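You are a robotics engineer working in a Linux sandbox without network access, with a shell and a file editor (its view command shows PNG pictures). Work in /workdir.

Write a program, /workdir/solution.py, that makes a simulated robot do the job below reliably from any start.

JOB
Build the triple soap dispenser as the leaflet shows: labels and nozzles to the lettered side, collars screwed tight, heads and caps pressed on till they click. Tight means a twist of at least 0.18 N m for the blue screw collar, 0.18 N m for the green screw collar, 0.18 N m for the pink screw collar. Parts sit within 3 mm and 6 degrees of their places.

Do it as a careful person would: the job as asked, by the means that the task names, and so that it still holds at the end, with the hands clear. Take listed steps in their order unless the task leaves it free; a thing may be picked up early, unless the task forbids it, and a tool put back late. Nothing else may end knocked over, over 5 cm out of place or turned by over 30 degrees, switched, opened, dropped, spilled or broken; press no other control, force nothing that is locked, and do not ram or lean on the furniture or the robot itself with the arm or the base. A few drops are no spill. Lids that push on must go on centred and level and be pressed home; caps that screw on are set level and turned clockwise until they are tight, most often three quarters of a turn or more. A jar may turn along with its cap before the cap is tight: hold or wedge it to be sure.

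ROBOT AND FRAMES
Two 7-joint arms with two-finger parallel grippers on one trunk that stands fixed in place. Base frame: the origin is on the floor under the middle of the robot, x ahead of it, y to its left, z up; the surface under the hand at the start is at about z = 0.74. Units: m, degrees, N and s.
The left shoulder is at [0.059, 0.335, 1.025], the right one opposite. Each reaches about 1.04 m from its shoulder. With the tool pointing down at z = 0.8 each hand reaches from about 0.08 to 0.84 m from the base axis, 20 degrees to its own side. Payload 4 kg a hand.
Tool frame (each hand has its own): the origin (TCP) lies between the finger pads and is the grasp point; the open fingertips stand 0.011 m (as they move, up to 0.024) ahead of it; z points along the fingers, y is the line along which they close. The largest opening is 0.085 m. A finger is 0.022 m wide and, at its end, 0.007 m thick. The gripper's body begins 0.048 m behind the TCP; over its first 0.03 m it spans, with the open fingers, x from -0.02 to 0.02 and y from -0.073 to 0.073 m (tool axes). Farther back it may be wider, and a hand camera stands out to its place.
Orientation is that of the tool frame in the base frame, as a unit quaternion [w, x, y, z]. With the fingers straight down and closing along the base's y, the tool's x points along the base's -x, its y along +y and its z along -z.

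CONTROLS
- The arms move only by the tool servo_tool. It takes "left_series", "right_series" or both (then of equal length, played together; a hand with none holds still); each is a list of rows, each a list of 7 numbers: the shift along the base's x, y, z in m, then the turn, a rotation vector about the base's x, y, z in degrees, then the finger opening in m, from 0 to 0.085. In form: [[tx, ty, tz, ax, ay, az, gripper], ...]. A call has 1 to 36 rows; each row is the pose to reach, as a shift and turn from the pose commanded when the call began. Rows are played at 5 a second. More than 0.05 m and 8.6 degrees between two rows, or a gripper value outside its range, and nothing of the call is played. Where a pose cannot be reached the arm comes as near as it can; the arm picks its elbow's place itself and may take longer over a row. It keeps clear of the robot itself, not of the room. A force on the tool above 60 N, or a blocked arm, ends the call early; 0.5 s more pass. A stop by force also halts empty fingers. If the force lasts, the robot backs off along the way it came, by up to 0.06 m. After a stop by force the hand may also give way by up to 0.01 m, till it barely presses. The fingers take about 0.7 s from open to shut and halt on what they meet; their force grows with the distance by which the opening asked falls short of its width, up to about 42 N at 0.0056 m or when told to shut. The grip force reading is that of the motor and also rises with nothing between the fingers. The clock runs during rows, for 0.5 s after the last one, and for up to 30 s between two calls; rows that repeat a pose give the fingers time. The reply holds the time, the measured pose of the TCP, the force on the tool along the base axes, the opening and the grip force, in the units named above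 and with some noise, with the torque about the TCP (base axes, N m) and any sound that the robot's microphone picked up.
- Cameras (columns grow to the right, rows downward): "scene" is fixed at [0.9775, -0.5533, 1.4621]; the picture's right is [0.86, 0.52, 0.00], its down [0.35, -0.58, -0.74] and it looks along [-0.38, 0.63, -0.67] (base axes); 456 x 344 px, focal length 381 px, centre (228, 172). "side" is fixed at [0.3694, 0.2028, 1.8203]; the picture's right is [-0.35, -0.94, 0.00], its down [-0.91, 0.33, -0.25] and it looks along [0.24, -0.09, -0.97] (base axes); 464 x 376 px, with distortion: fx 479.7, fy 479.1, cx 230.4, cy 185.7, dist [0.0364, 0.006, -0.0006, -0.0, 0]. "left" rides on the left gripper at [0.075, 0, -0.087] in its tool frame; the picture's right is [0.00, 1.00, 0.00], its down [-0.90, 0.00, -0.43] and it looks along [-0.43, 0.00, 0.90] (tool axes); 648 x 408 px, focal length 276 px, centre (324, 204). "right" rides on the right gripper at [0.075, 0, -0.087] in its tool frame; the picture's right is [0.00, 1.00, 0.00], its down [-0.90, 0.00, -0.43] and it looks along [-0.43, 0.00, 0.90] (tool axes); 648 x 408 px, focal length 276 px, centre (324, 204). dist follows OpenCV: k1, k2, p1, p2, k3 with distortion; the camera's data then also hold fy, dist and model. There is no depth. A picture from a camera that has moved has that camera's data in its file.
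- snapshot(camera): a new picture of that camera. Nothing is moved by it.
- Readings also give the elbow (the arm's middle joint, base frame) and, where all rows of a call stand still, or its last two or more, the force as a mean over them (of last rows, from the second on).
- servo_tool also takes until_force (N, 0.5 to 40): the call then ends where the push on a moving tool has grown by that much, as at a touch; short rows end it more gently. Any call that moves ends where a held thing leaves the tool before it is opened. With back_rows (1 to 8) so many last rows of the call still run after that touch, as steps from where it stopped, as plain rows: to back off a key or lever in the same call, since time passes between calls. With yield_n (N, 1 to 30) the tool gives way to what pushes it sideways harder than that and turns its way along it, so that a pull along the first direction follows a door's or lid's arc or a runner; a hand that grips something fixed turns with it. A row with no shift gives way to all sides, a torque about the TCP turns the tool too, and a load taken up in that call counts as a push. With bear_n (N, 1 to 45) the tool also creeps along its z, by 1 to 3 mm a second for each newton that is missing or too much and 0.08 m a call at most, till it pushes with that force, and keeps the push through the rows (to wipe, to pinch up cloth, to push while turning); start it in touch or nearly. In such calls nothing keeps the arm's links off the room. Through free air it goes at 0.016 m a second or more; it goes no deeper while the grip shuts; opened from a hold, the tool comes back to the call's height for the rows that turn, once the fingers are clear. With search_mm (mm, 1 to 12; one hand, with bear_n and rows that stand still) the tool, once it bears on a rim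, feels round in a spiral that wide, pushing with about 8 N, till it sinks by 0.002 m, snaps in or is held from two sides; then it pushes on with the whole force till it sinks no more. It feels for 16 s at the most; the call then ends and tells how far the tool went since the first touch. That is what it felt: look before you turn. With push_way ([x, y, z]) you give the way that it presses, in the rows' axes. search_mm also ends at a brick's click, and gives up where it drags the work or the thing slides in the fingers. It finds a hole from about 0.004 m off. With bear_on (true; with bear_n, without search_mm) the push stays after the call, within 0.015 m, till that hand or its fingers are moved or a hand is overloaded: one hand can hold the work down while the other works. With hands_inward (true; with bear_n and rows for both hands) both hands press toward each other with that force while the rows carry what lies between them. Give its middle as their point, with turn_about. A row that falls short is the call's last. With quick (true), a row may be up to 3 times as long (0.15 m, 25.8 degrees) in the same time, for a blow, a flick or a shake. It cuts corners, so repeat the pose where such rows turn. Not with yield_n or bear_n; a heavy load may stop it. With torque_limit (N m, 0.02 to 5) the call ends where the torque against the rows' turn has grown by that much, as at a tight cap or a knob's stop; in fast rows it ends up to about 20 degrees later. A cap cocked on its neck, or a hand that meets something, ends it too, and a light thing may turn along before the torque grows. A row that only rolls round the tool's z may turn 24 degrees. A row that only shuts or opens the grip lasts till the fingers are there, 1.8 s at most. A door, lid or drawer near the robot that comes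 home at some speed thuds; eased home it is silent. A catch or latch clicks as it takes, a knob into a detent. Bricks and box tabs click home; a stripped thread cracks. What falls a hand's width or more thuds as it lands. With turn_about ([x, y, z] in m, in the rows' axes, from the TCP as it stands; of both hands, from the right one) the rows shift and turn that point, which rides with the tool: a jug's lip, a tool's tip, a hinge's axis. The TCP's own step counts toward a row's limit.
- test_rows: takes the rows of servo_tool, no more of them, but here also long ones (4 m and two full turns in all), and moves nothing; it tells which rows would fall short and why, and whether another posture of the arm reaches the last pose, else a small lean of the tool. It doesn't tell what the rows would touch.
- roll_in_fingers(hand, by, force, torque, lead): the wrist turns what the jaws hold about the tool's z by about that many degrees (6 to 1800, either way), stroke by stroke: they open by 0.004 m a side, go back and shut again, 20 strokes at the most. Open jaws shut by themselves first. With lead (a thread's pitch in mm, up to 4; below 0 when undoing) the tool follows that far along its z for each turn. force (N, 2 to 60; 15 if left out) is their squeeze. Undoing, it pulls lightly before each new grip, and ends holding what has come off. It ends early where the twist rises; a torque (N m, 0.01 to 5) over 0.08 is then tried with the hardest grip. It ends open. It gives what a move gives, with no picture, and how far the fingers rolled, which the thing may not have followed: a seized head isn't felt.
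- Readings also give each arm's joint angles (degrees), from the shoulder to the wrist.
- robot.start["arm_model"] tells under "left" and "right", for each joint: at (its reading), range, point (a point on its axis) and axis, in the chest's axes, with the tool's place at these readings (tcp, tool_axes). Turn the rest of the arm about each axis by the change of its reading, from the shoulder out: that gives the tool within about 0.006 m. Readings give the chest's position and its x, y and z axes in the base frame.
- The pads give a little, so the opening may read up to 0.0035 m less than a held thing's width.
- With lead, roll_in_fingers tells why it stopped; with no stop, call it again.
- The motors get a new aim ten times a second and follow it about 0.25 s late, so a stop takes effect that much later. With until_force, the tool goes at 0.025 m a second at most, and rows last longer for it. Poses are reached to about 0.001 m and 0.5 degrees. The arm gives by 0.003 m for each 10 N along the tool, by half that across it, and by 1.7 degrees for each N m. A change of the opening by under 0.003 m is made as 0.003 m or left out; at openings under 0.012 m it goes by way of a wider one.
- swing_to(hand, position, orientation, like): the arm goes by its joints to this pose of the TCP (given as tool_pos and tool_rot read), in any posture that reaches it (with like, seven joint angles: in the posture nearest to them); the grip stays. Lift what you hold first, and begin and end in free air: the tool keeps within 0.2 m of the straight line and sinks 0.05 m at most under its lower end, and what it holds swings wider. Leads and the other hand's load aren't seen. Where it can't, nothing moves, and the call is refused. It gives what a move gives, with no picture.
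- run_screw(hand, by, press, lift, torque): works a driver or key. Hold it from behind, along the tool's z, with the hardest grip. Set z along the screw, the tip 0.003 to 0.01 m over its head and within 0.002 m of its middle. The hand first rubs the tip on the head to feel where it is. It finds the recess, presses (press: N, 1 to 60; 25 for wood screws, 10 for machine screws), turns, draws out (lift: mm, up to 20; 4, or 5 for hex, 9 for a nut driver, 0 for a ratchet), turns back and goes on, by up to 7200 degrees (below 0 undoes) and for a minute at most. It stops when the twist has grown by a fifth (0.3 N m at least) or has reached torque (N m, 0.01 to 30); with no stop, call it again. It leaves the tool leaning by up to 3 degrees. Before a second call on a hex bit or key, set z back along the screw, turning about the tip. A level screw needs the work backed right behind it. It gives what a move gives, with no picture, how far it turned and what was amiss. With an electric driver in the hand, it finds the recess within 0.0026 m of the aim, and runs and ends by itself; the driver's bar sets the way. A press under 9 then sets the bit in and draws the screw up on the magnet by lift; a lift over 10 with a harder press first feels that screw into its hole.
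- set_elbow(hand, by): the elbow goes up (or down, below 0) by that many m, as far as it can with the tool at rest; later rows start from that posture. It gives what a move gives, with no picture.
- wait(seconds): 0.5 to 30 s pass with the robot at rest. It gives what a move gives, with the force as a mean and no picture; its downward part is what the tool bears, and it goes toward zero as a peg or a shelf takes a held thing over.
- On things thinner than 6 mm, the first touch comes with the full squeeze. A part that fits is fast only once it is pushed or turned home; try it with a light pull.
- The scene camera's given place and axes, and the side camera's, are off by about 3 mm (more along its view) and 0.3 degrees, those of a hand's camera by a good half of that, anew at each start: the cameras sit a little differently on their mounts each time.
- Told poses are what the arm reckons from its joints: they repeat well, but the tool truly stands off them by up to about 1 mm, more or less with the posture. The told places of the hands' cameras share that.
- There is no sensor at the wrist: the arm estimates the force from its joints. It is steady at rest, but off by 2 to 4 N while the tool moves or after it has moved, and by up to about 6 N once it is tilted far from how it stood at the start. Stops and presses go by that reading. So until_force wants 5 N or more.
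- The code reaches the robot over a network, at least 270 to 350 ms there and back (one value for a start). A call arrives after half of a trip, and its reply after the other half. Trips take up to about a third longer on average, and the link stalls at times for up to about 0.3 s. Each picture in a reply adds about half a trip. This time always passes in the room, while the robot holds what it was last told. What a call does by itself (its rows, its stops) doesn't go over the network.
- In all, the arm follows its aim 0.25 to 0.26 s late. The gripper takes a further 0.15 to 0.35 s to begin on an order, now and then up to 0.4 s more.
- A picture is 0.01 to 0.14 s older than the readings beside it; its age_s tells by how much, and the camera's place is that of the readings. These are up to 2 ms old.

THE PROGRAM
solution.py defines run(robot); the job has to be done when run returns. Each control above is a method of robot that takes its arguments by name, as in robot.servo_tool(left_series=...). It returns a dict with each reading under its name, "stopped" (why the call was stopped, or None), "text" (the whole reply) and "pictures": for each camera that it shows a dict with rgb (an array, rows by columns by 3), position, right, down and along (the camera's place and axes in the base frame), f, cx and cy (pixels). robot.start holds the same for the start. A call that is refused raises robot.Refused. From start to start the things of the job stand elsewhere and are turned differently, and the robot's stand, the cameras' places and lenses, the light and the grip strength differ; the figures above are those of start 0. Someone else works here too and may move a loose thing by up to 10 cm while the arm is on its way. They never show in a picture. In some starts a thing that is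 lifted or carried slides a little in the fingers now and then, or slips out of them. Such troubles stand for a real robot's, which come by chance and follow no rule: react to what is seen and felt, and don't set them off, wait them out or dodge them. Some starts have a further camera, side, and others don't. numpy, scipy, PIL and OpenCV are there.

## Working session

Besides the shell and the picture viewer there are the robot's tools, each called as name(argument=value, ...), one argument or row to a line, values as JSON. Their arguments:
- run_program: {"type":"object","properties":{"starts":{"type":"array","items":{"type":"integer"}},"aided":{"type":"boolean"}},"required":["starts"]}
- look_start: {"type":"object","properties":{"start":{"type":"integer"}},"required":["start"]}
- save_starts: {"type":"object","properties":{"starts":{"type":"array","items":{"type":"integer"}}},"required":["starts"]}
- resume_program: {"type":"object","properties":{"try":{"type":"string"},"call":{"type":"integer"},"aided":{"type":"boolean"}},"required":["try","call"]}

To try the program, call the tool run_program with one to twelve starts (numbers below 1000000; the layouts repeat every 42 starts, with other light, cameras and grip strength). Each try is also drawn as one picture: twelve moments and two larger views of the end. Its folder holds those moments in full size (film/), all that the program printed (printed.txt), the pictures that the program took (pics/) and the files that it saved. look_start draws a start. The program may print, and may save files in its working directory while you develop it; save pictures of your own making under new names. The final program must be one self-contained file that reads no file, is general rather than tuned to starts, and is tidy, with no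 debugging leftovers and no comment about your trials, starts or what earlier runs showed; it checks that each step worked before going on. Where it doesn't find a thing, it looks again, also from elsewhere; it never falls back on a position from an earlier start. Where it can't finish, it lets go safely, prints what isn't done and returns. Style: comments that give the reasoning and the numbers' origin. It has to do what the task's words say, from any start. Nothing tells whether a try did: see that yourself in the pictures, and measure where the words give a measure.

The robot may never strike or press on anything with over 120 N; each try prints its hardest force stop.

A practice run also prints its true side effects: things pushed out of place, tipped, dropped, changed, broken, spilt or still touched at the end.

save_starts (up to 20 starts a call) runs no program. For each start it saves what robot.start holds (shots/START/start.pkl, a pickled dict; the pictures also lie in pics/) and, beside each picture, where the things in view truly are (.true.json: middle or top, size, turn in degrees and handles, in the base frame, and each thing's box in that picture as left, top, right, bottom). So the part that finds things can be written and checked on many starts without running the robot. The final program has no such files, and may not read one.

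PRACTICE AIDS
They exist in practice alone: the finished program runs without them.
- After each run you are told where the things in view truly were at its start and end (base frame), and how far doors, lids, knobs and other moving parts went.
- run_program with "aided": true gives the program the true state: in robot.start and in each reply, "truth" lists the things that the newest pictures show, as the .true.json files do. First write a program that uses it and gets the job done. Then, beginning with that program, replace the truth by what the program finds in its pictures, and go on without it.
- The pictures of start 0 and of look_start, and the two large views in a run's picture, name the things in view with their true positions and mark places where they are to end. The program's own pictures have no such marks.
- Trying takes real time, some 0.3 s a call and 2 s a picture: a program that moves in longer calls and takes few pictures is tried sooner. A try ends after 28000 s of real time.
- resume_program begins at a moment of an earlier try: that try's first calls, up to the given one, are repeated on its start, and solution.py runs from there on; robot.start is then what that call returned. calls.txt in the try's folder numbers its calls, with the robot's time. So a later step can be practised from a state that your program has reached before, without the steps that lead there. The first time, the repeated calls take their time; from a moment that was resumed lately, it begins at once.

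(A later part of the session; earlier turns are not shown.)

View /tmp/v/a.png

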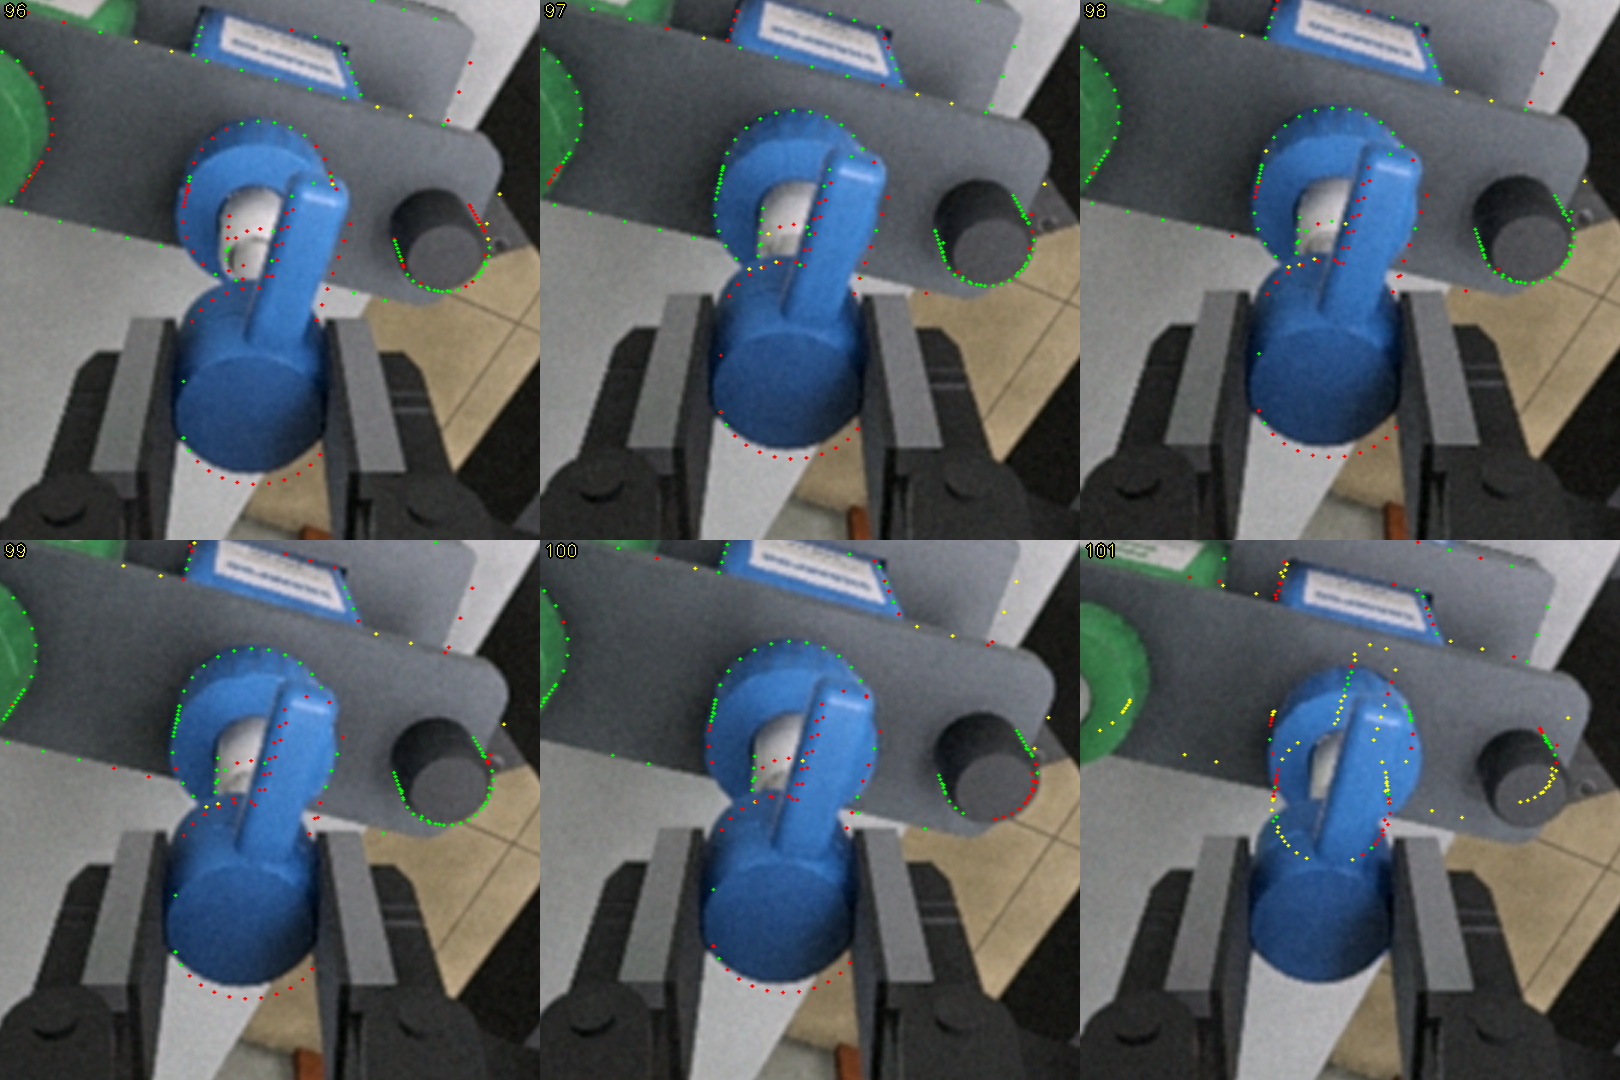

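```bash
cd /workdir && wc -l src/*.py && cat src/a_head.py src/b_geom.py src/c_shape.py src/d_parts.py
```

```text
   10 src/a_head.py
   56 src/b_geom.py
  136 src/c_shape.py
   95 src/d_parts.py
  217 src/e_vision.py
  165 src/f_find.py
  200 src/g_arm.py
   77 src/h_plan.py
  205 src/i_bench.py
  316 src/j_job.py
 1477 total
"""Builds the triple soap dispenser in the leaflet's order."""
import copy
import itertools
import math

import cv2
import numpy as np
from scipy.ndimage import gaussian_filter1d
from scipy.spatial import KDTree
from scipy.spatial.transform import Rotation
# ------------------------------------------------------------------------------------------------
# Poses are 4x4 matrices, lengths are metres and angles degrees, as in the robot's controls.
# ------------------------------------------------------------------------------------------------

def frame(at=(0, 0, 0), axes=None):
    pose = np.eye(4)
    pose[:3, 3] = at
    if axes is not None:
        pose[:3, :3] = axes
    return pose


def turn(vector):
    return Rotation.from_rotvec(vector, degrees=True).as_matrix()


def turn_between(start, end):
    """The rotation vector, about the base's axes, that leads from one pose to the other."""
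    return Rotation.from_matrix(end[:3, :3] @ start[:3, :3].T).as_rotvec(degrees=True)


def upright(x, y, z, yaw=0.0):
    return frame((x, y, z), turn((0, 0, yaw)))


def inverse(pose):
    return frame(-pose[:3, :3].T @ pose[:3, 3], pose[:3, :3].T)


def carry(pose, points):
    return np.asarray(points) @ pose[:3, :3].T + pose[:3, 3]


def shifted(pose, x=0.0, y=0.0, z=0.0):
    return frame((x, y, z)) @ pose


def yaw_of(pose):
    return math.degrees(math.atan2(pose[1, 0] - pose[0, 1], pose[0, 0] + pose[1, 1]))


def lean_of(pose):
    """How far a part's own z leans from the vertical."""
    return math.degrees(math.acos(np.clip(pose[2, 2], -1, 1)))


def wrap(angle, period=360.0):
    return (angle + period / 2) % period - period / 2


def length(vector):
    return float(np.linalg.norm(vector))


def heading(angle):
    return np.array([math.cos(math.radians(angle)), math.sin(math.radians(angle)), 0.0])
# ------------------------------------------------------------------------------------------------
# Shapes: every part is a few upright prisms. The same model serves for seeing and for clearance.
# ------------------------------------------------------------------------------------------------

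class Prism:
    """A rectangle of half sides a, b at (x, y), widened all round by r, from z0 up to z1; with no
    rectangle it is a cylinder. Sizes are given in mm. `edges` names the edges that show well
    enough to fit on: t(op), b(ottom), s(ides), in capitals if only where they form the outline."""

    def __init__(self, r, z0, z1, a=0.0, b=0.0, x=0.0, y=0.0, edges="TBS", n=28):
        self.r, self.z0, self.z1 = r / 1e3, z0 / 1e3, z1 / 1e3
        self.half, self.mid = np.array([a, b]) / 1e3, np.array([x, y]) / 1e3
        self.edges, self.side_count = edges, max(2, n // 4)
        self.ring, self.out = self.ring_of(n)
        round_corner = [self.r * heading(angle)[:2] for angle in range(15, 360, 30)]
        self.corners = np.array([[*(self.mid + np.sign(p) * self.half + p), z] for p in round_corner for z in (self.z0, self.z1)])

    def ring_of(self, n):
        """About n points round the cross-section, with their outward normals."""
        points, normals = [], []
        if not self.half.any():
            normals = [heading(360 * k / n)[:2] for k in range(n)]
            points = [self.r * normal for normal in normals]
        else:
            for side in range(4):
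                normal, along = heading(90 * side)[:2], heading(90 * side + 90)[:2]
                reach, span = self.half[side % 2], self.half[1 - side % 2]
                count = max(1, round(n * span / self.half.sum() / 2))
                for k in range(count):
                    points.append(normal * (reach + self.r) + along * span * ((2 * k + 1) / count - 1) * 0.94)
                    normals.append(normal)
        return np.array(points) + self.mid, np.array(normals)

    def flat_distance(self, xy):
        """Signed distance from the cross-section."""
        d = np.abs(xy - self.mid) - self.half
        return np.linalg.norm(np.maximum(d, 0), axis=-1) + np.minimum(d.max(axis=-1), 0) - self.r

    def distance(self, points):
        flat = self.flat_distance(points[..., :2])
        up = np.maximum(self.z0 - points[..., 2], points[..., 2] - self.z1)
        return np.hypot(np.maximum(flat, 0), np.maximum(up, 0)) + np.minimum(np.maximum(flat, up), 0)

    def side_lines(self, eye):
        """The two upright lines where the wall turns away from the eye: foot points and normals."""
        to_eye = eye[:2] - self.mid
        lines = []
        for sign in (1, -1):
            corner = np.zeros(2)
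            for _ in range(3):
                way = to_eye - corner
                spread = math.acos(min(1.0, self.r / max(length(way), 1e-6)))
                normal = heading(math.degrees(math.atan2(way[1], way[0]) + sign * spread))[:2]
                corner = np.sign(normal) * self.half
            lines.append((self.mid + corner + self.r * normal, normal))
        return lines


class Shape:
    """Solids less holes. `look` tells how its outline stands out: by 'hue', as 'dark', or 'any' way."""

    def __init__(self, solids, holes=(), look="any"):
        self.solids, self.holes, self.look = solids, holes, look
        self.height = max(s.z1 for s in solids)
        self.radius = max(length(np.abs(s.mid) + s.half) + s.r for s in solids)

    def distance(self, points):
        return np.min([s.distance(points) for s in self.solids], axis=0)

    def surface(self, spacing=0.005):
        """Points all over the tops and walls, to keep the gripper away from."""
        points = []
        for s in self.solids:
            rim = s.ring_of(math.ceil((8 * s.half.sum() + 2 * math.pi * s.r) / spacing) + 4)[0]
            for z in np.linspace(s.z0, s.z1, math.ceil((s.z1 - s.z0) / spacing) + 1):
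                points.append(np.column_stack([rim, np.full(len(rim), z)]))
            x, y = (np.arange(-size, size, spacing) + spacing / 2 for size in s.half + s.r)
            top = np.stack(np.meshgrid(x + s.mid[0], y + s.mid[1], s.z1), axis=-1).reshape(-1, 3)
            points.append(top[s.flat_distance(top[:, :2]) < 0])
        points = np.concatenate(points)
        for h in self.holes:
            points = points[h.distance(points) > 0]
        return points

    def blocks(self, points, eye, beyond=0.0):
        """Whether the shape lies between each point and the eye, or up to `beyond` times as far
        behind the point. All in the shape's frame."""
        way = eye - points
        rise = np.where(np.abs(way[:, 2]) < 1e-9, 1e-9, way[:, 2])
        flat = np.maximum((way[:, :2] ** 2).sum(axis=1), 1e-12)
        skin = 0.0002
        hit = np.zeros(len(points), bool)
        for s in self.solids:
            ends = (np.array([[s.z0 + skin], [s.z1 - skin]]) - points[:, 2]) / rise
            nearest = ((s.mid - points[:, :2]) * way[:, :2]).sum(axis=1) / flat
            reach = (length(s.half) + s.r) / np.sqrt(flat)
            first = np.maximum(np.maximum(ends.min(axis=0), nearest - reach), -beyond)
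            last = np.minimum(np.minimum(ends.max(axis=0), nearest + reach), 1.0)
            test = np.flatnonzero((last > first) & ~hit)
            if len(test):
                t = first[test] + np.linspace(0, 1, 11)[:, None] * (last - first)[test]
                along = points[test] + t[..., None] * way[test]
                inside = s.flat_distance(along[..., :2]) < -skin
                for h in self.holes:
                    if h.z0 < s.z1 and h.z1 > s.z0:
                        inside &= h.distance(along) > skin
                hit[test] = inside.any(axis=0)
        return hit

    def edges(self, eye):
        """Edge points as seen from the eye: place, direction across the edge (out of the solid or
        hole), whether it is a hole's, and whether it is in sight. All in the shape's frame."""
        rows = []
        for s in (*self.solids, *self.holes):
            hole = s in self.holes
            for letter in s.edges:
                if letter in "sS":
                    count = s.side_count
                    heights = s.z0 + (s.z1 - s.z0) * (np.arange(count) + 0.5) / count
                    for foot, normal in s.side_lines(eye):
                        rows.append(np.column_stack([np.tile(foot, (count, 1)), heights, np.tile(
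                            [*normal, 0, 0, 0, 1, hole, letter == "S"], (count, 1))]))
                else:
                    z, up = (s.z1, 1.0) if letter in "tT" else (s.z0, -1.0)
                    one = np.ones(len(s.ring))
                    rows.append(np.column_stack([s.ring, z * one, s.out, (0 if hole else up) * one, -s.out[:, 1],
                                                 s.out[:, 0], 0 * one, hole * one, letter.isupper() * one]))
        rows = np.concatenate(rows)
        points, outward, tangent = rows[:, :3], rows[:, 3:6], rows[:, 6:9]
        hole, outline_only = rows[:, 9] > 0, rows[:, 10] > 0
        across = np.cross(tangent, eye - points)
        across /= np.maximum(np.linalg.norm(across, axis=1, keepdims=True), 1e-9)
        across *= np.where((across * outward).sum(axis=1) < 0, -1.0, 1.0)[:, None]
        outline = ~self.blocks(points + 0.0008 * across, eye, beyond=2.0) & ~hole
        seen = ~self.blocks(points, eye) & (outline | ~outline_only)
        return points, across, hole, outline, seen
# ------------------------------------------------------------------------------------------------
# The parts. Sizes were measured by fitting these shapes to close pictures. A part's frame has its
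# origin under its axis; labels and nozzles face its -y, and blue is at the stand's -x.
# ------------------------------------------------------------------------------------------------

TABLE = 0.74
COLOURS = ("blue", "green", "pink")
POCKETS = (-68, 0, 68)      # mm along the stand, in the order of COLOURS
POSTS = (-114, 114)
SLOTS = (-50, 0, 50)        # mm along the rack that holds the inserts


class Kind:
    """A shape and how to hold it: the `width` between the pads, how `low` on it the fingertips may
    go, and how far behind the tips its axis passes (`bite`), all in mm. It looks the same again
    after `period` degrees (0: round). With `flats`, the pads must lie on those faces, given as
    the tool's yaw and the place along x. It is sought by its cross-section at the `levels` (mm),
    which repeats after `outline_period` degrees, standing `rest` mm above the table."""

    def __init__(self, shape, width=0.0, low=0.0, bite=0.0, period=0, flats=None, levels=(), outline_period=None, rest=0.0):
        self.shape, self.period, self.flats = shape, period, flats
        self.levels, self.outline_period, self.rest = levels, outline_period or period, rest / 1e3
        self.width, self.low, self.bite = width / 1e3, low / 1e3, bite / 1e3
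        self.cloud = shape.surface()


STAND = Kind(Shape(
    [Prism(3, 0, 29.7, 127, 37, edges="t", n=60)]
    + [Prism(7, 29.7, 93.5, x=x, edges="Ts", n=12) for x in POSTS]
    + [Prism(4, 93.5, 113, x=x, edges="s", n=12) for x in POSTS],
    [Prism(0, 8, 29.71, 24.7, 24.7, x=x, edges="tb", n=24) for x in POCKETS]),
    period=360, levels=(2, 29), outline_period=180)
BOTTLE = Kind(Shape(
    [Prism(4.5, 0, 84, 19.2, 19.2), Prism(14, 84, 112.5, edges="TS")],
    [Prism(10.7, 60, 112.51, edges="t")], "hue"),
    width=28, low=88, bite=12, period=360, levels=(3, 83), outline_period=90)
YOKE = Kind(Shape(
    [Prism(6, 0, 8, 121, 18, edges="TB", n=60)],
    [Prism(15.3, -0.01, 8.01, x=x, edges="t", n=20) for x in POCKETS]
    + [Prism(4.8, -0.01, 8.01, x=x, edges="t", n=12) for x in POSTS], "dark"),
    width=48, low=-2, bite=6, period=180, flats=[(yaw, x) for yaw in (0, 180) for x in (0, -68, 68)],
    levels=(7,), rest=14)
CAP = Kind(Shape([Prism(10.4, 0, 15.5), Prism(8.6, 15.5, 19, edges="T")], look="dark"),
           width=20.8, low=4, bite=7, levels=(1, 15))
INSERT = Kind(Shape(
    [Prism(2.8, 0, 55, edges=""), Prism(8.5, 55, 78, edges=""), Prism(13.4, 78, 80, edges="t", n=24),
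     Prism(6.8, 80, 103, edges="ts", n=16), Prism(3.3, 103, 120, edges="ts", n=12)]),
    width=13.6, low=83, bite=9)
COLLAR = Kind(Shape([Prism(17.3, 0, 17.5)], [Prism(7.5, -0.01, 17.51, edges="t", n=20)], "hue"),
              width=34.6, low=5, bite=6, levels=(1, 17))
HEAD = Kind(Shape(
    [Prism(11.9, 0, 16.6), Prism(10.7, 16.6, 20, edges="T"),
     Prism(0.5, 13, 17.5, 3.4, 13.5, y=-22, edges="TB", n=24)], look="hue"),
    width=23.8, low=4, bite=7, period=360, levels=(15,))
RACK = Kind(Shape(
    [Prism(0.5, 82, 90, 84.5, 24.5, edges="tb", n=40), Prism(0.5, 0, 7, 84.5, 34.5, edges="TB", n=40)]
    + [Prism(0.5, 7, 82, 4, 24.5, x=x, edges="") for x in (-80, 80)], look="hue"), period=180, levels=(5, 89))
TRESTLE = Kind(Shape([Prism(0.5, 0, 14, 5, 36, x=x, edges="") for x in (-34, 34)]), period=180)


class Part:
    def __init__(self, name, kind, pose=None, colour=None):
        self.name, self.kind, self.pose, self.colour = name, kind, pose, colour
        self.last_seen = None       # x and y, while it has no pose
        self.front_known = False    # for labelled parts: whether the pose tells which side has the label
        self.racked = kind is INSERT

    def lose(self, where):
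        self.pose, self.last_seen, self.front_known = None, where[:2, 3], False

    def at(self, pose):
        return Part(self.name, self.kind, pose, self.colour)

    @property
    def cloud(self):
        return carry(self.pose, self.kind.cloud)


def fingertips(opening):
    """How far ahead of the TCP the tips stand: the fingers swing forward as they close."""
    return float(np.interp(opening, (0.02, 0.045, 0.06, 0.072, 0.085), (0.024, 0.022, 0.019, 0.016, 0.011)))


def gripper_boxes(opening):
    """One half (y > 0) of the gripper as boxes, by low and high corner in the tool frame. Sizes are
    from its description and from pictures that one hand took of the other."""
    w, tip = opening * 500, fingertips(opening) * 1e3
    return np.array([
        [(-11, w, tip - 6), (11, w + 7, tip)],                          # fingertip
        [(-11, w, tip - 44), (11, w + 14, tip - 6)],                    # pad
        [(-18, w, -100), (18, w + 32, tip - 43)],                       # linkage
        [(-18, w, -100), (18, (w + 32 + 70) / 2, -35)],
        [(-20, 0, -100), (20, max(70, w + 32), -48)],                   # palm
        [(-56, 0, -125), (100, 45, -78)],                               # camera and its bracket
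        [(-56, 0, -380), (80, 55, -125)]]) / 1e3                        # wrist
```

```bash
cd /workdir && cat src/e_vision.py src/f_find.py
```

```text
# ------------------------------------------------------------------------------------------------
# Seeing: pictures, and fitting shapes to their edges
# ------------------------------------------------------------------------------------------------

# Weights on r, g, b that answer to one colour and not to grey, so shadows leave no edge in them.
HUE = {"blue": (-1.0, 0.0, 1.0), "green": (-0.5, 1.0, -0.5), "pink": (1.0, -1.0, 0.0),
       "wood": (1.0, 0.0, -1.0), "white": (-0.7, 0.0, 1.3)}


def ramp(value, low, high):
    return np.clip((value - low) / (high - low), 0, 1)


class View:
    """A picture, scaled so that the table reads (1, 1, 1) whatever the light and the camera."""

    def __init__(self, picture, arm):
        u, _, vt = np.linalg.svd(np.array([picture["right"], picture["down"], picture["along"]]).T)
        self.told = frame(picture["position"], u @ vt)
        self.lens = np.array([[picture["f"], 0, picture["cx"] - 0.5], [0, picture["f"], picture["cy"] - 0.5], [0, 0, 1]])
        self.arm, self.tool, self.maps = arm, arm.pose, {}
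        self.held = [arm.load.at(arm.pose @ arm.grip)] if arm.load else []
        half = gripper_boxes(arm.width)[:5]
        self.boxes = np.concatenate([half, np.sort(half * (1, -1, 1), axis=1)])
        rgb = np.asarray(picture["rgb"], np.float32)
        self.size = rgb.shape[1::-1]
        pixels = rgb[:int(0.6 * len(rgb)):4, ::4].reshape(-1, 3)
        grey = pixels[(np.ptp(pixels, axis=1) < 0.2 * pixels.max(axis=1)) & (pixels.min(axis=1) > 85)]
        self.rgb = rgb / np.float32(np.median(grey, axis=0) if len(grey) > 200 else 150.0)

    @property
    def pose(self):
        return self.told @ self.arm.mount

    def from_tool(self, tool):
        """The same camera with the tool elsewhere, to foresee what it would show from there."""
        view, move = copy.copy(self), tool @ inverse(self.tool)
        view.tool, view.told, view.held = tool, move @ self.told, [part.at(move @ part.pose) for part in self.held]
        return view

    def project(self, points):
        """Pixels and depths."""
        local = carry(inverse(self.pose), points)
        return (local @ self.lens[:2].T) / np.maximum(local[..., 2:], 0.004), local[..., 2]

    def sample(self, image, pixels):
        pixels = np.float32(pixels)
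        return cv2.remap(image, pixels[..., 0], pixels[..., 1], cv2.INTER_LINEAR, borderMode=cv2.BORDER_REPLICATE)

    def likeness(self, colour):
        """For each pixel, from 0 to 1, how much it looks like this colour."""
        if colour not in self.maps:
            r, g, b = cv2.split(cv2.GaussianBlur(self.rgb, (0, 0), 0.7))
            total = r + g + b + 0.25            # the constant keeps the grain of black things colourless
            self.maps[colour] = np.float32({
                "blue": lambda: ramp((b - r) / total, 0.07, 0.13) * ramp(b, 0.15, 0.3),
                "green": lambda: ramp((g - np.maximum(r, b)) / total, 0.035, 0.075),
                "pink": lambda: ramp((r - g) / total, 0.07, 0.13) * ramp((b - g) / total, -0.02, 0.0),
                "wood": lambda: ramp((r - b) / total, 0.06, 0.12) * ramp((g - b) / total, 0.02, 0.05) * (r > g),
                "slate": lambda: np.interp(cv2.blur((b - r) / total, (3, 3)), (-0.004, 0.018, 0.05, 0.08), (0, 1, 1, 0)),
                "black": lambda: ramp(-np.maximum(np.maximum(r, g), b), -0.75, -0.42),
                "bare": lambda: ramp(g, 0.55, 0.7) * ramp(-np.ptp([r, g, b], axis=0) / total, -0.05, -0.03),
            }[colour]())
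        return self.maps[colour]

    def open_pixels(self, parts):
        """1 where neither the gripper nor one of these parts is in the picture."""
        mask = np.ones(self.size[::-1], np.uint8)
        solids = [carry(self.tool, list(itertools.product(*box.T))) for box in self.boxes]
        solids += [carry(part.pose, s.corners) for part in parts + self.held for s in part.kind.shape.solids]
        for corners in solids:
            pixels, depth = self.project(corners)
            if depth.min() > 0.005:
                cv2.fillConvexPoly(mask, cv2.convexHull(np.int32(np.round(pixels))), 0)
        return np.float32(cv2.erode(mask, np.ones((3, 3), np.uint8), borderValue=0))

    def shows(self, points, parts, but=None, margin=4):
        """Which points are in the picture and hidden neither by the gripper nor by a part."""
        pixels, depth = self.project(points)
        shown = (depth > 0.02) & ((pixels > margin) & (pixels < np.subtract(self.size, margin + 1))).all(axis=1)
        eye = self.pose[:3, 3]
        if shown.any():
            start = carry(inverse(self.tool), eye)
            way = carry(inverse(self.tool), points) - start
            cuts = (self.boxes[:, :, None] - start) / np.where(np.abs(way) < 1e-9, 1e-9, way)
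            enter, leave = cuts.min(axis=1).max(axis=2), cuts.max(axis=1).min(axis=2)
            shown &= ~((enter < leave) & (enter < 1) & (leave > 0)).any(axis=0)
        way = points - eye
        way /= np.linalg.norm(way, axis=1, keepdims=True)
        for part in parts + self.held:
            shape = part.kind.shape
            middle = carry(part.pose, (0, 0, shape.height / 2)) - eye
            test = shown & (middle @ middle - (way @ middle) ** 2 < shape.radius ** 2 + shape.height ** 2 / 4)
            if test.any() and part is not but:
                back = inverse(part.pose)
                shown[test] = ~shape.blocks(carry(back, points[test]), carry(back, eye))
        return shown

    def detail(self, points, parts, but=None):
        """How well the points show, as the mean of the pixels to a millimetre at each."""
        distance = np.linalg.norm(points - self.pose[:3, 3], axis=1)
        return float((self.shows(points, parts, but, margin=10) * 0.001 * self.lens[0, 0] / distance).mean())


class Edges:
    """A part's edges in one view: their points, how each one's pixel moves across the edge with the
    point (`pull`), how far off the picture's edge lies (`off`, in pixels) and how clear it is.
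    They are sought `reach` m to either side, and 2 pixels at least."""

    def __init__(self, part, view, reach, others):
        shape, eye = part.kind.shape, view.pose[:3, 3]
        points, across, hole, outline, seen = shape.edges(carry(inverse(part.pose), eye))
        points, across = carry(part.pose, points), across @ part.pose[:3, :3].T
        for side in (0.0015, -0.0015):          # an edge next to a cover would be taken for the cover's
            if seen.any():
                seen[seen] = view.shows(points[seen] + side * across[seen], others, but=part)
        self.view, self.points = view, points[seen]
        self.pull, self.off, self.weight, self.reach = np.zeros((0, 3)), np.zeros(0), np.zeros(0), np.zeros(0)
        if not seen.any():
            return
        pixels, depth = view.project(self.points)
        normal = across[seen] @ view.pose[:3, :2]
        scale = np.linalg.norm(normal, axis=1, keepdims=True)
        normal /= scale
        self.pull = across[seen] * view.lens[0, 0] / (depth[:, None] * scale)

        reach = max(2, round(reach * view.lens[0, 0] / np.median(depth)))
        steps = np.arange(-reach - 3, reach + 3.01, 0.5)
        line = pixels[:, None] + steps[:, None] * normal[:, None]
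        profile = sum(view.sample(view.rgb, line + k * (normal[:, ::-1] * (1, -1))[:, None]) for k in (-1, 0, 1)) / 3
        slope = gaussian_filter1d(profile, 1.6, axis=1, order=1) * 2
        answer = np.sqrt((slope ** 2).mean(axis=2))
        if shape.look == "hue":
            answer[outline[seen]] = -(slope @ HUE[part.colour])[outline[seen]]
            answer[hole[seen]] = slope.mean(axis=2)[hole[seen]]
        elif shape.look == "dark":
            answer[outline[seen]] = slope.mean(axis=2)[outline[seen]]
        peak = (answer >= np.roll(answer, 1, axis=1)) & (answer >= np.roll(answer, -1, axis=1)) & (np.abs(steps) <= reach)
        best = np.where(peak, answer * np.exp(-0.8 * (steps / reach) ** 2), -1).argmax(axis=1).clip(1, len(steps) - 2)
        rows = np.arange(len(best))
        before, top, after = (answer[rows, best + k] for k in (-1, 0, 1))
        self.off = steps[best] + 0.25 * np.clip((before - after) / np.minimum(before - 2 * top + after, -1e-9), -2, 2)
        self.reach = np.full(len(rows), reach)
        self.weight = ramp(top, 0.012, 0.05) * peak[rows, best]        # grain alone gives slopes of about 0.01

    def slopes(self, about):
        """How `off` shrinks with a shift (m) and a turn (degrees) about this point."""
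        return np.hstack([self.pull, np.radians(np.cross(self.points - about, self.pull))])


EDGE_NOISE = 0.6    # pixels; about twice the scatter, since neighbouring points err alike


def solve(edges, slopes, moved, freedom):
    """The step that best explains the edges, ignoring strays, given that the unknowns have already
    `moved` from where they were believed to within `freedom`; the doubt left in each; and the share
    of the edge points that then lie within a pixel of a clear edge."""
    off, weight, reach = (np.concatenate([getattr(e, name) for e in edges]) for name in ("off", "weight", "reach"))
    prior = 1 / np.maximum(freedom, 1e-7) ** 2
    step = np.zeros(len(prior))
    for narrowing in np.geomspace(1, 4, 6):
        weights = weight / (1 + ((off - slopes @ step) * narrowing / reach) ** 2) ** 2 / EDGE_NOISE ** 2
        normal = slopes.T @ (slopes * weights[:, None]) + np.diag(prior)
        step = np.linalg.solve(normal, slopes.T @ (weights * off) - prior * moved)
    support = (np.sqrt(weight) * (np.abs(off - slopes @ step) < 1.0)).sum() / max(len(off), 1)
    return step, np.sqrt(np.diag(np.linalg.inv(normal))), float(support)


def nudge(step, about):
    return frame(about + step[:3], turn(step[3:])) @ frame(-about)


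def narrowing_from(reach):
    return [reach / 2 ** k for k in range(5) if reach / 2 ** k > 0.0012] + [0.0, 0.0]


class Fit:
    """Moves the parts as one body onto their edges in the views. `freedom` gives the doubt in x, y, z
    and in the turns about them, along the axes of `pivot` and about its origin."""

    def __init__(self, parts, views, others, freedom, reach, pivot=None):
        pivot = frame(parts[0].pose[:3, 3]) if pivot is None else pivot
        axes = np.kron(np.eye(2), pivot[:3, :3])
        self.moved = np.zeros(6)
        for within in narrowing_from(reach):
            edges = [Edges(part, view, within, others) for part in parts for view in views]
            slopes = np.concatenate([e.slopes(pivot[:3, 3]) for e in edges]) @ axes
            step, self.doubt, self.support = solve(edges, slopes, self.moved, np.array(freedom, float))
            for part in parts:
                part.pose = nudge(axes @ step, pivot[:3, 3]) @ part.pose
            pivot = shifted(pivot, *(axes @ step)[:3])
            self.moved += step
        self.count = len(slopes)


def on_table(xy, yaw, z=0.0):
    return (xy, xy, z, 0, 0, yaw)


def calibrate(arm, views, parts):
    """Finds how the camera sits on its mount: the same parts must show in the same places in views
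    taken with the tool turned different ways. The parts' places are solved along with it."""
    parts = [part.at(part.pose) for part in parts]
    freedom = np.array([0.002] * 3 + [0.25] * 3 + [0.003, 0.003, 2.0] * len(parts))
    moved = np.zeros(len(freedom))
    for within in narrowing_from(0.006):
        edges, slopes = [], []
        for (k, part), view in itertools.product(enumerate(parts), views):
            edges.append(Edges(part, view, within, parts))
            slopes.append(np.zeros((len(edges[-1].off), len(freedom))))
            slopes[-1][:, :6] = -edges[-1].slopes(view.pose[:3, 3]) @ np.kron(np.eye(2), view.pose[:3, :3])
            slopes[-1][:, 6 + 3 * k:9 + 3 * k] = edges[-1].slopes(part.pose[:3, 3])[:, [0, 1, 5]]
        step = solve(edges, np.concatenate(slopes), moved, freedom)[0]
        moved += step
        arm.mount = arm.mount @ nudge(step[:6], np.zeros(3))
        for part, (x, y, yaw) in zip(parts, step[6:].reshape(-1, 3)):
            part.pose = nudge(np.array([x, y, 0, 0, 0, yaw]), part.pose[:3, 3]) @ part.pose
# ------------------------------------------------------------------------------------------------
# Finding things on the table
# ------------------------------------------------------------------------------------------------

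class Ground:
    """A piece of the table (x and y from, x and y to) as a grid onto which pictures are mapped."""

    def __init__(self, area, cell):
        self.corner, self.cell = np.array(area[:2]), cell
        self.shape = tuple(int((high - low) / cell) for low, high in zip(area[:2], area[2:]))
        self.xy = self.corner + cell * np.stack(np.mgrid[:self.shape[0], :self.shape[1]], axis=-1)

    def map(self, view, image, z):
        """The image as it would lie on the level plane at this height; 0 where it has nothing."""
        plane = np.array([[0, self.cell, self.corner[0]], [self.cell, 0, self.corner[1]], [0, 0, z], [0, 0, 1]])
        to_picture = view.lens @ (inverse(view.pose) @ plane)[:3]
        mapped = cv2.warpPerspective(image, to_picture, self.shape[::-1], flags=cv2.INTER_LINEAR | cv2.WARP_INVERSE_MAP)
        mapped[(self.xy - view.pose[:2, 3]) @ view.pose[:2, 2] + (z - view.pose[2, 3]) * view.pose[2, 2] < 0.02] = 0
        return mapped

    def footprints(self, views, image_of, levels, known):
        """Where something stands that shows in image_of(view) at all these heights, as a mean over the
        views, and where any view sees. The known parts hide what is behind them; near views count most."""
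        total, weight = np.zeros((2, *self.shape), np.float32)
        for view in views:
            free = view.open_pixels(known)
            seen = np.min([self.map(view, free, z) for z in levels], axis=0) > 0.9
            seen = seen * (0.1 / (((self.xy - view.pose[:2, 3]) ** 2).sum(axis=2) + 0.1)) ** 2
            total += seen * np.min([self.map(view, image_of(view), z) for z in levels], axis=0)
            weight += seen
        return total / np.maximum(weight, 1e-6), weight > 0.02


def disc(cells):
    return cv2.getStructuringElement(cv2.MORPH_ELLIPSE, (cells, cells))


def largest_patch(mask):
    """The convex outline of the mask's largest patch, filled."""
    patch = np.zeros(mask.shape, np.uint8)
    outlines = cv2.findContours(np.uint8(mask), cv2.RETR_EXTERNAL, cv2.CHAIN_APPROX_SIMPLE)[0]
    if outlines:
        cv2.fillConvexPoly(patch, cv2.convexHull(max(outlines, key=cv2.contourArea)), 1)
    return patch


class Room:
    """The table's front and right edges, and what stands on it besides the job: leaflet and caddy."""

    def __init__(self, views):
        self.ground = ground = Ground((0.12, -0.75, 1.15, 0.75), 0.005)
        x, y = ground.xy[..., 0], ground.xy[..., 1]
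        bare = ground.footprints(views, lambda view: view.likeness("bare"), [TABLE], [])[0]
        self.front = float(x[np.argmax(bare[:, np.abs(y[0]) < 0.55].mean(axis=1) > 0.6), 0])
        gap = (bare[(x[:, 0] > self.front) & (x[:, 0] < self.front + 0.3)].mean(axis=0) < 0.3) & (y[0] < -0.5)
        self.right = float(y[0, gap].max(initial=-0.7))
        self.area = (self.front - 0.03, self.right - 0.03, self.front + 0.62, 0.64)

        # Paper reads over 1.17 and the caddy under 0.5; the table's rear half reads 0.7 to 1.05.
        light, seen = ground.footprints(views, lambda view: view.rgb.mean(axis=2), [TABLE], [])
        rear = seen & (x > self.front + 0.33)
        leaflet = largest_patch(cv2.morphologyEx(np.uint8(rear & (light > 1.13)), cv2.MORPH_CLOSE, disc(3)))
        caddy = largest_patch(cv2.morphologyEx(np.uint8(rear & (light < 0.55)), cv2.MORPH_OPEN, disc(21)))
        self.clutter = np.float32(leaflet | caddy)
        # The leaflet leans back by 30 degrees and is 0.26 m high; the caddy's rim is 0.13 m high, its handle 0.21.
        height = np.maximum(np.minimum(1.73 * ground.cell * np.cumsum(leaflet, axis=0), 0.27) * leaflet,
                            np.minimum(0.14 + ground.cell * cv2.distanceTransform(caddy, cv2.DIST_L2, 3), 0.22) * caddy)
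        height = cv2.dilate(np.float32(height), disc(3))[::2, ::2]
        lowest = cv2.erode(height, disc(3))
        self.cloud = np.array([(*xy, TABLE + z) for xy, low, top in zip(ground.xy[::2, ::2][height > 0], lowest[height > 0], height[height > 0])
                               for z in np.arange(top, low - 0.005, -0.01)]).reshape(-1, 3)

    def holds(self, xy, margin=0.0):
        """Whether these points are on the open table, by this margin."""
        free = cv2.distanceTransform(np.uint8(self.clutter == 0), cv2.DIST_L2, 3) * self.ground.cell
        cell = np.clip(np.int32((xy - self.ground.corner) / self.ground.cell), 0, np.subtract(self.ground.shape, 1))
        return (free[cell[..., 0], cell[..., 1]] > margin) & (xy > np.add((self.front, self.right), margin)).all(axis=-1)


def candidates(part, views, known, room, area, count=3):
    """Poses at which the part's footprint is filled with its colour and has none around it, with
    that contrast from 0 to 1, the best first."""
    kind = part.kind
    ground = Ground(area, 0.005 if kind.shape.radius > 0.05 else 0.0025)
    levels = [TABLE + kind.rest + z / 1e3 for z in kind.levels]
    filled, seen = ground.footprints(views, lambda view: view.likeness(part.colour), levels, known)
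    if kind.shape.radius > 0.05:        # holes, pockets and inserts leave gaps of up to 30 mm in the big parts
        filled = cv2.morphologyEx(filled, cv2.MORPH_CLOSE, disc(7))
    seen = np.float32(seen & (ground.xy > (room.front, room.right)).all(axis=-1))
    size = math.ceil((kind.shape.radius + 0.012) / ground.cell)
    grid = np.stack([*np.mgrid[-size:size + 1, -size:size + 1] * ground.cell, np.zeros((2 * size + 1,) * 2)], axis=-1)
    solids = [s for s in kind.shape.solids if s.z0 < kind.levels[-1] / 1e3 <= s.z1]
    spacing = math.degrees(0.005 / kind.shape.radius)
    best, best_yaw = np.zeros((2, *ground.shape))
    for yaw in np.arange(0, kind.outline_period, spacing) if kind.outline_period else [0.0]:
        distance = np.min([s.flat_distance((grid @ turn((0, 0, yaw)))[..., :2]) for s in solids], axis=0)
        means = []
        for zone, unseen in ((distance < -0.001, 0.0), ((distance > 0.002) & (distance < 0.006 + ground.cell), 0.5)):
            zone = np.float32(zone / zone.sum())
            share, found = (cv2.filter2D(image, -1, zone, borderType=cv2.BORDER_CONSTANT) for image in (seen, filled * seen))
            means.append((found + unseen * np.maximum(0.7 - share, 0)) / np.maximum(share, 0.7))
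        better = means[0] - means[1] > best
        best[better], best_yaw[better] = (means[0] - means[1])[better], yaw
    best *= room.holds(ground.xy)
    found = []
    for _ in range(count):
        peak = np.unravel_index(best.argmax(), best.shape)
        found.append((float(best[peak]), upright(*ground.xy[peak], TABLE + kind.rest, best_yaw[peak])))
        best[np.linalg.norm(ground.xy - ground.xy[peak], axis=2) < max(0.02, kind.shape.radius / 2)] = 0
    return found


def locate(part, views, known, room, area):
    """Looks for the part standing on the table and sets its pose; tells whether it was found. Each
    view judges by itself, since two of them may disagree by some millimetres about a place."""
    best, yaw = (0.0, None), 8 if part.kind.period else 0
    for contrast, pose in candidates(part, views, known, room, area):
        if contrast > max(0.2, best[0]):
            trial = part.at(pose)
            clearest = sorted(views, key=lambda view: -view.detail(trial.cloud[::5], known))[:3]
            Fit([trial], clearest, known, on_table(0.005, yaw), 0.006 + trial.kind.shape.radius / 20)
            fits = [Fit([trial.at(trial.pose)], [view], known, on_table(0.003, yaw / 4), 0.004) for view in clearest]
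            support = sum(fit.support * fit.count for fit in fits) / max(sum(fit.count for fit in fits), 1)
            log(part.name, round(contrast, 2), round(support, 2), np.round(trial.pose[:2, 3], 3))
            if support > 0.45 and contrast * support > best[0]:
                best = (contrast * support, trial.pose)
    if best[0]:
        part.pose = best[1]
    return best[0] > 0


def sharpness(view, points, normal):
    """How many pixels a centimetre takes up across a patch that faces this way."""
    way = view.pose[:3, 3] - points.mean(axis=0)
    return max(0.0, 0.01 * view.lens[0, 0] * (way @ normal) / length(way) ** 2)


def label_patches(part, pose):
    """Where the labels would be with the part in this pose: points, and the colour that tells. The
    stand has three coloured ones of 56 by 16 mm; a bottle's is white, on a wall of its own colour."""
    if part.kind is STAND:
        return [(carry(pose, np.array([(x + dx, -40.5, z) for dx in range(-20, 21, 5) for z in (13, 15, 17)]) / 1e3), colour)
                for colour, x in zip(COLOURS, POCKETS)]
    return [(carry(pose, np.array([(x, -24.2, z) for x in (-10, -5, 0, 5, 10) for z in range(32, 61, 7)]) / 1e3), part.colour)]


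def read_front(part, views, others):
    """Turns the pose of a bottle or the stand so that its -y is the labelled side; tells whether
    that side could be made out."""
    sides = [part.pose @ upright(0, 0, 0, yaw) for yaw in range(0, 360, part.kind.outline_period)]
    evidence, marks = [], []
    for pose in sides:
        total = weight = 0.0
        for (points, colour), view in itertools.product(label_patches(part, pose), views):
            pixels, shown = sharpness(view, points, -pose[:3, 1]), view.shows(points, others, but=part)
            if pixels > 1.5 and shown.mean() > 0.5:
                share = view.sample(view.likeness(colour), view.project(points[shown])[0][None]).mean()
                total += pixels * ((share - 0.25 if part.kind is STAND else 0.65 - share))
                weight += pixels
        marks.append((round(float(total / max(weight, 1e-6)), 2), round(float(weight), 1)))
        evidence.append(total / max(weight, 4.0))       # an unseen side has none either way
    log(part.name, marks)
    part.pose = sides[int(np.argmax(evidence))]
    first, second = sorted(evidence)[:-3:-1]
    return first - second > 0.2
```

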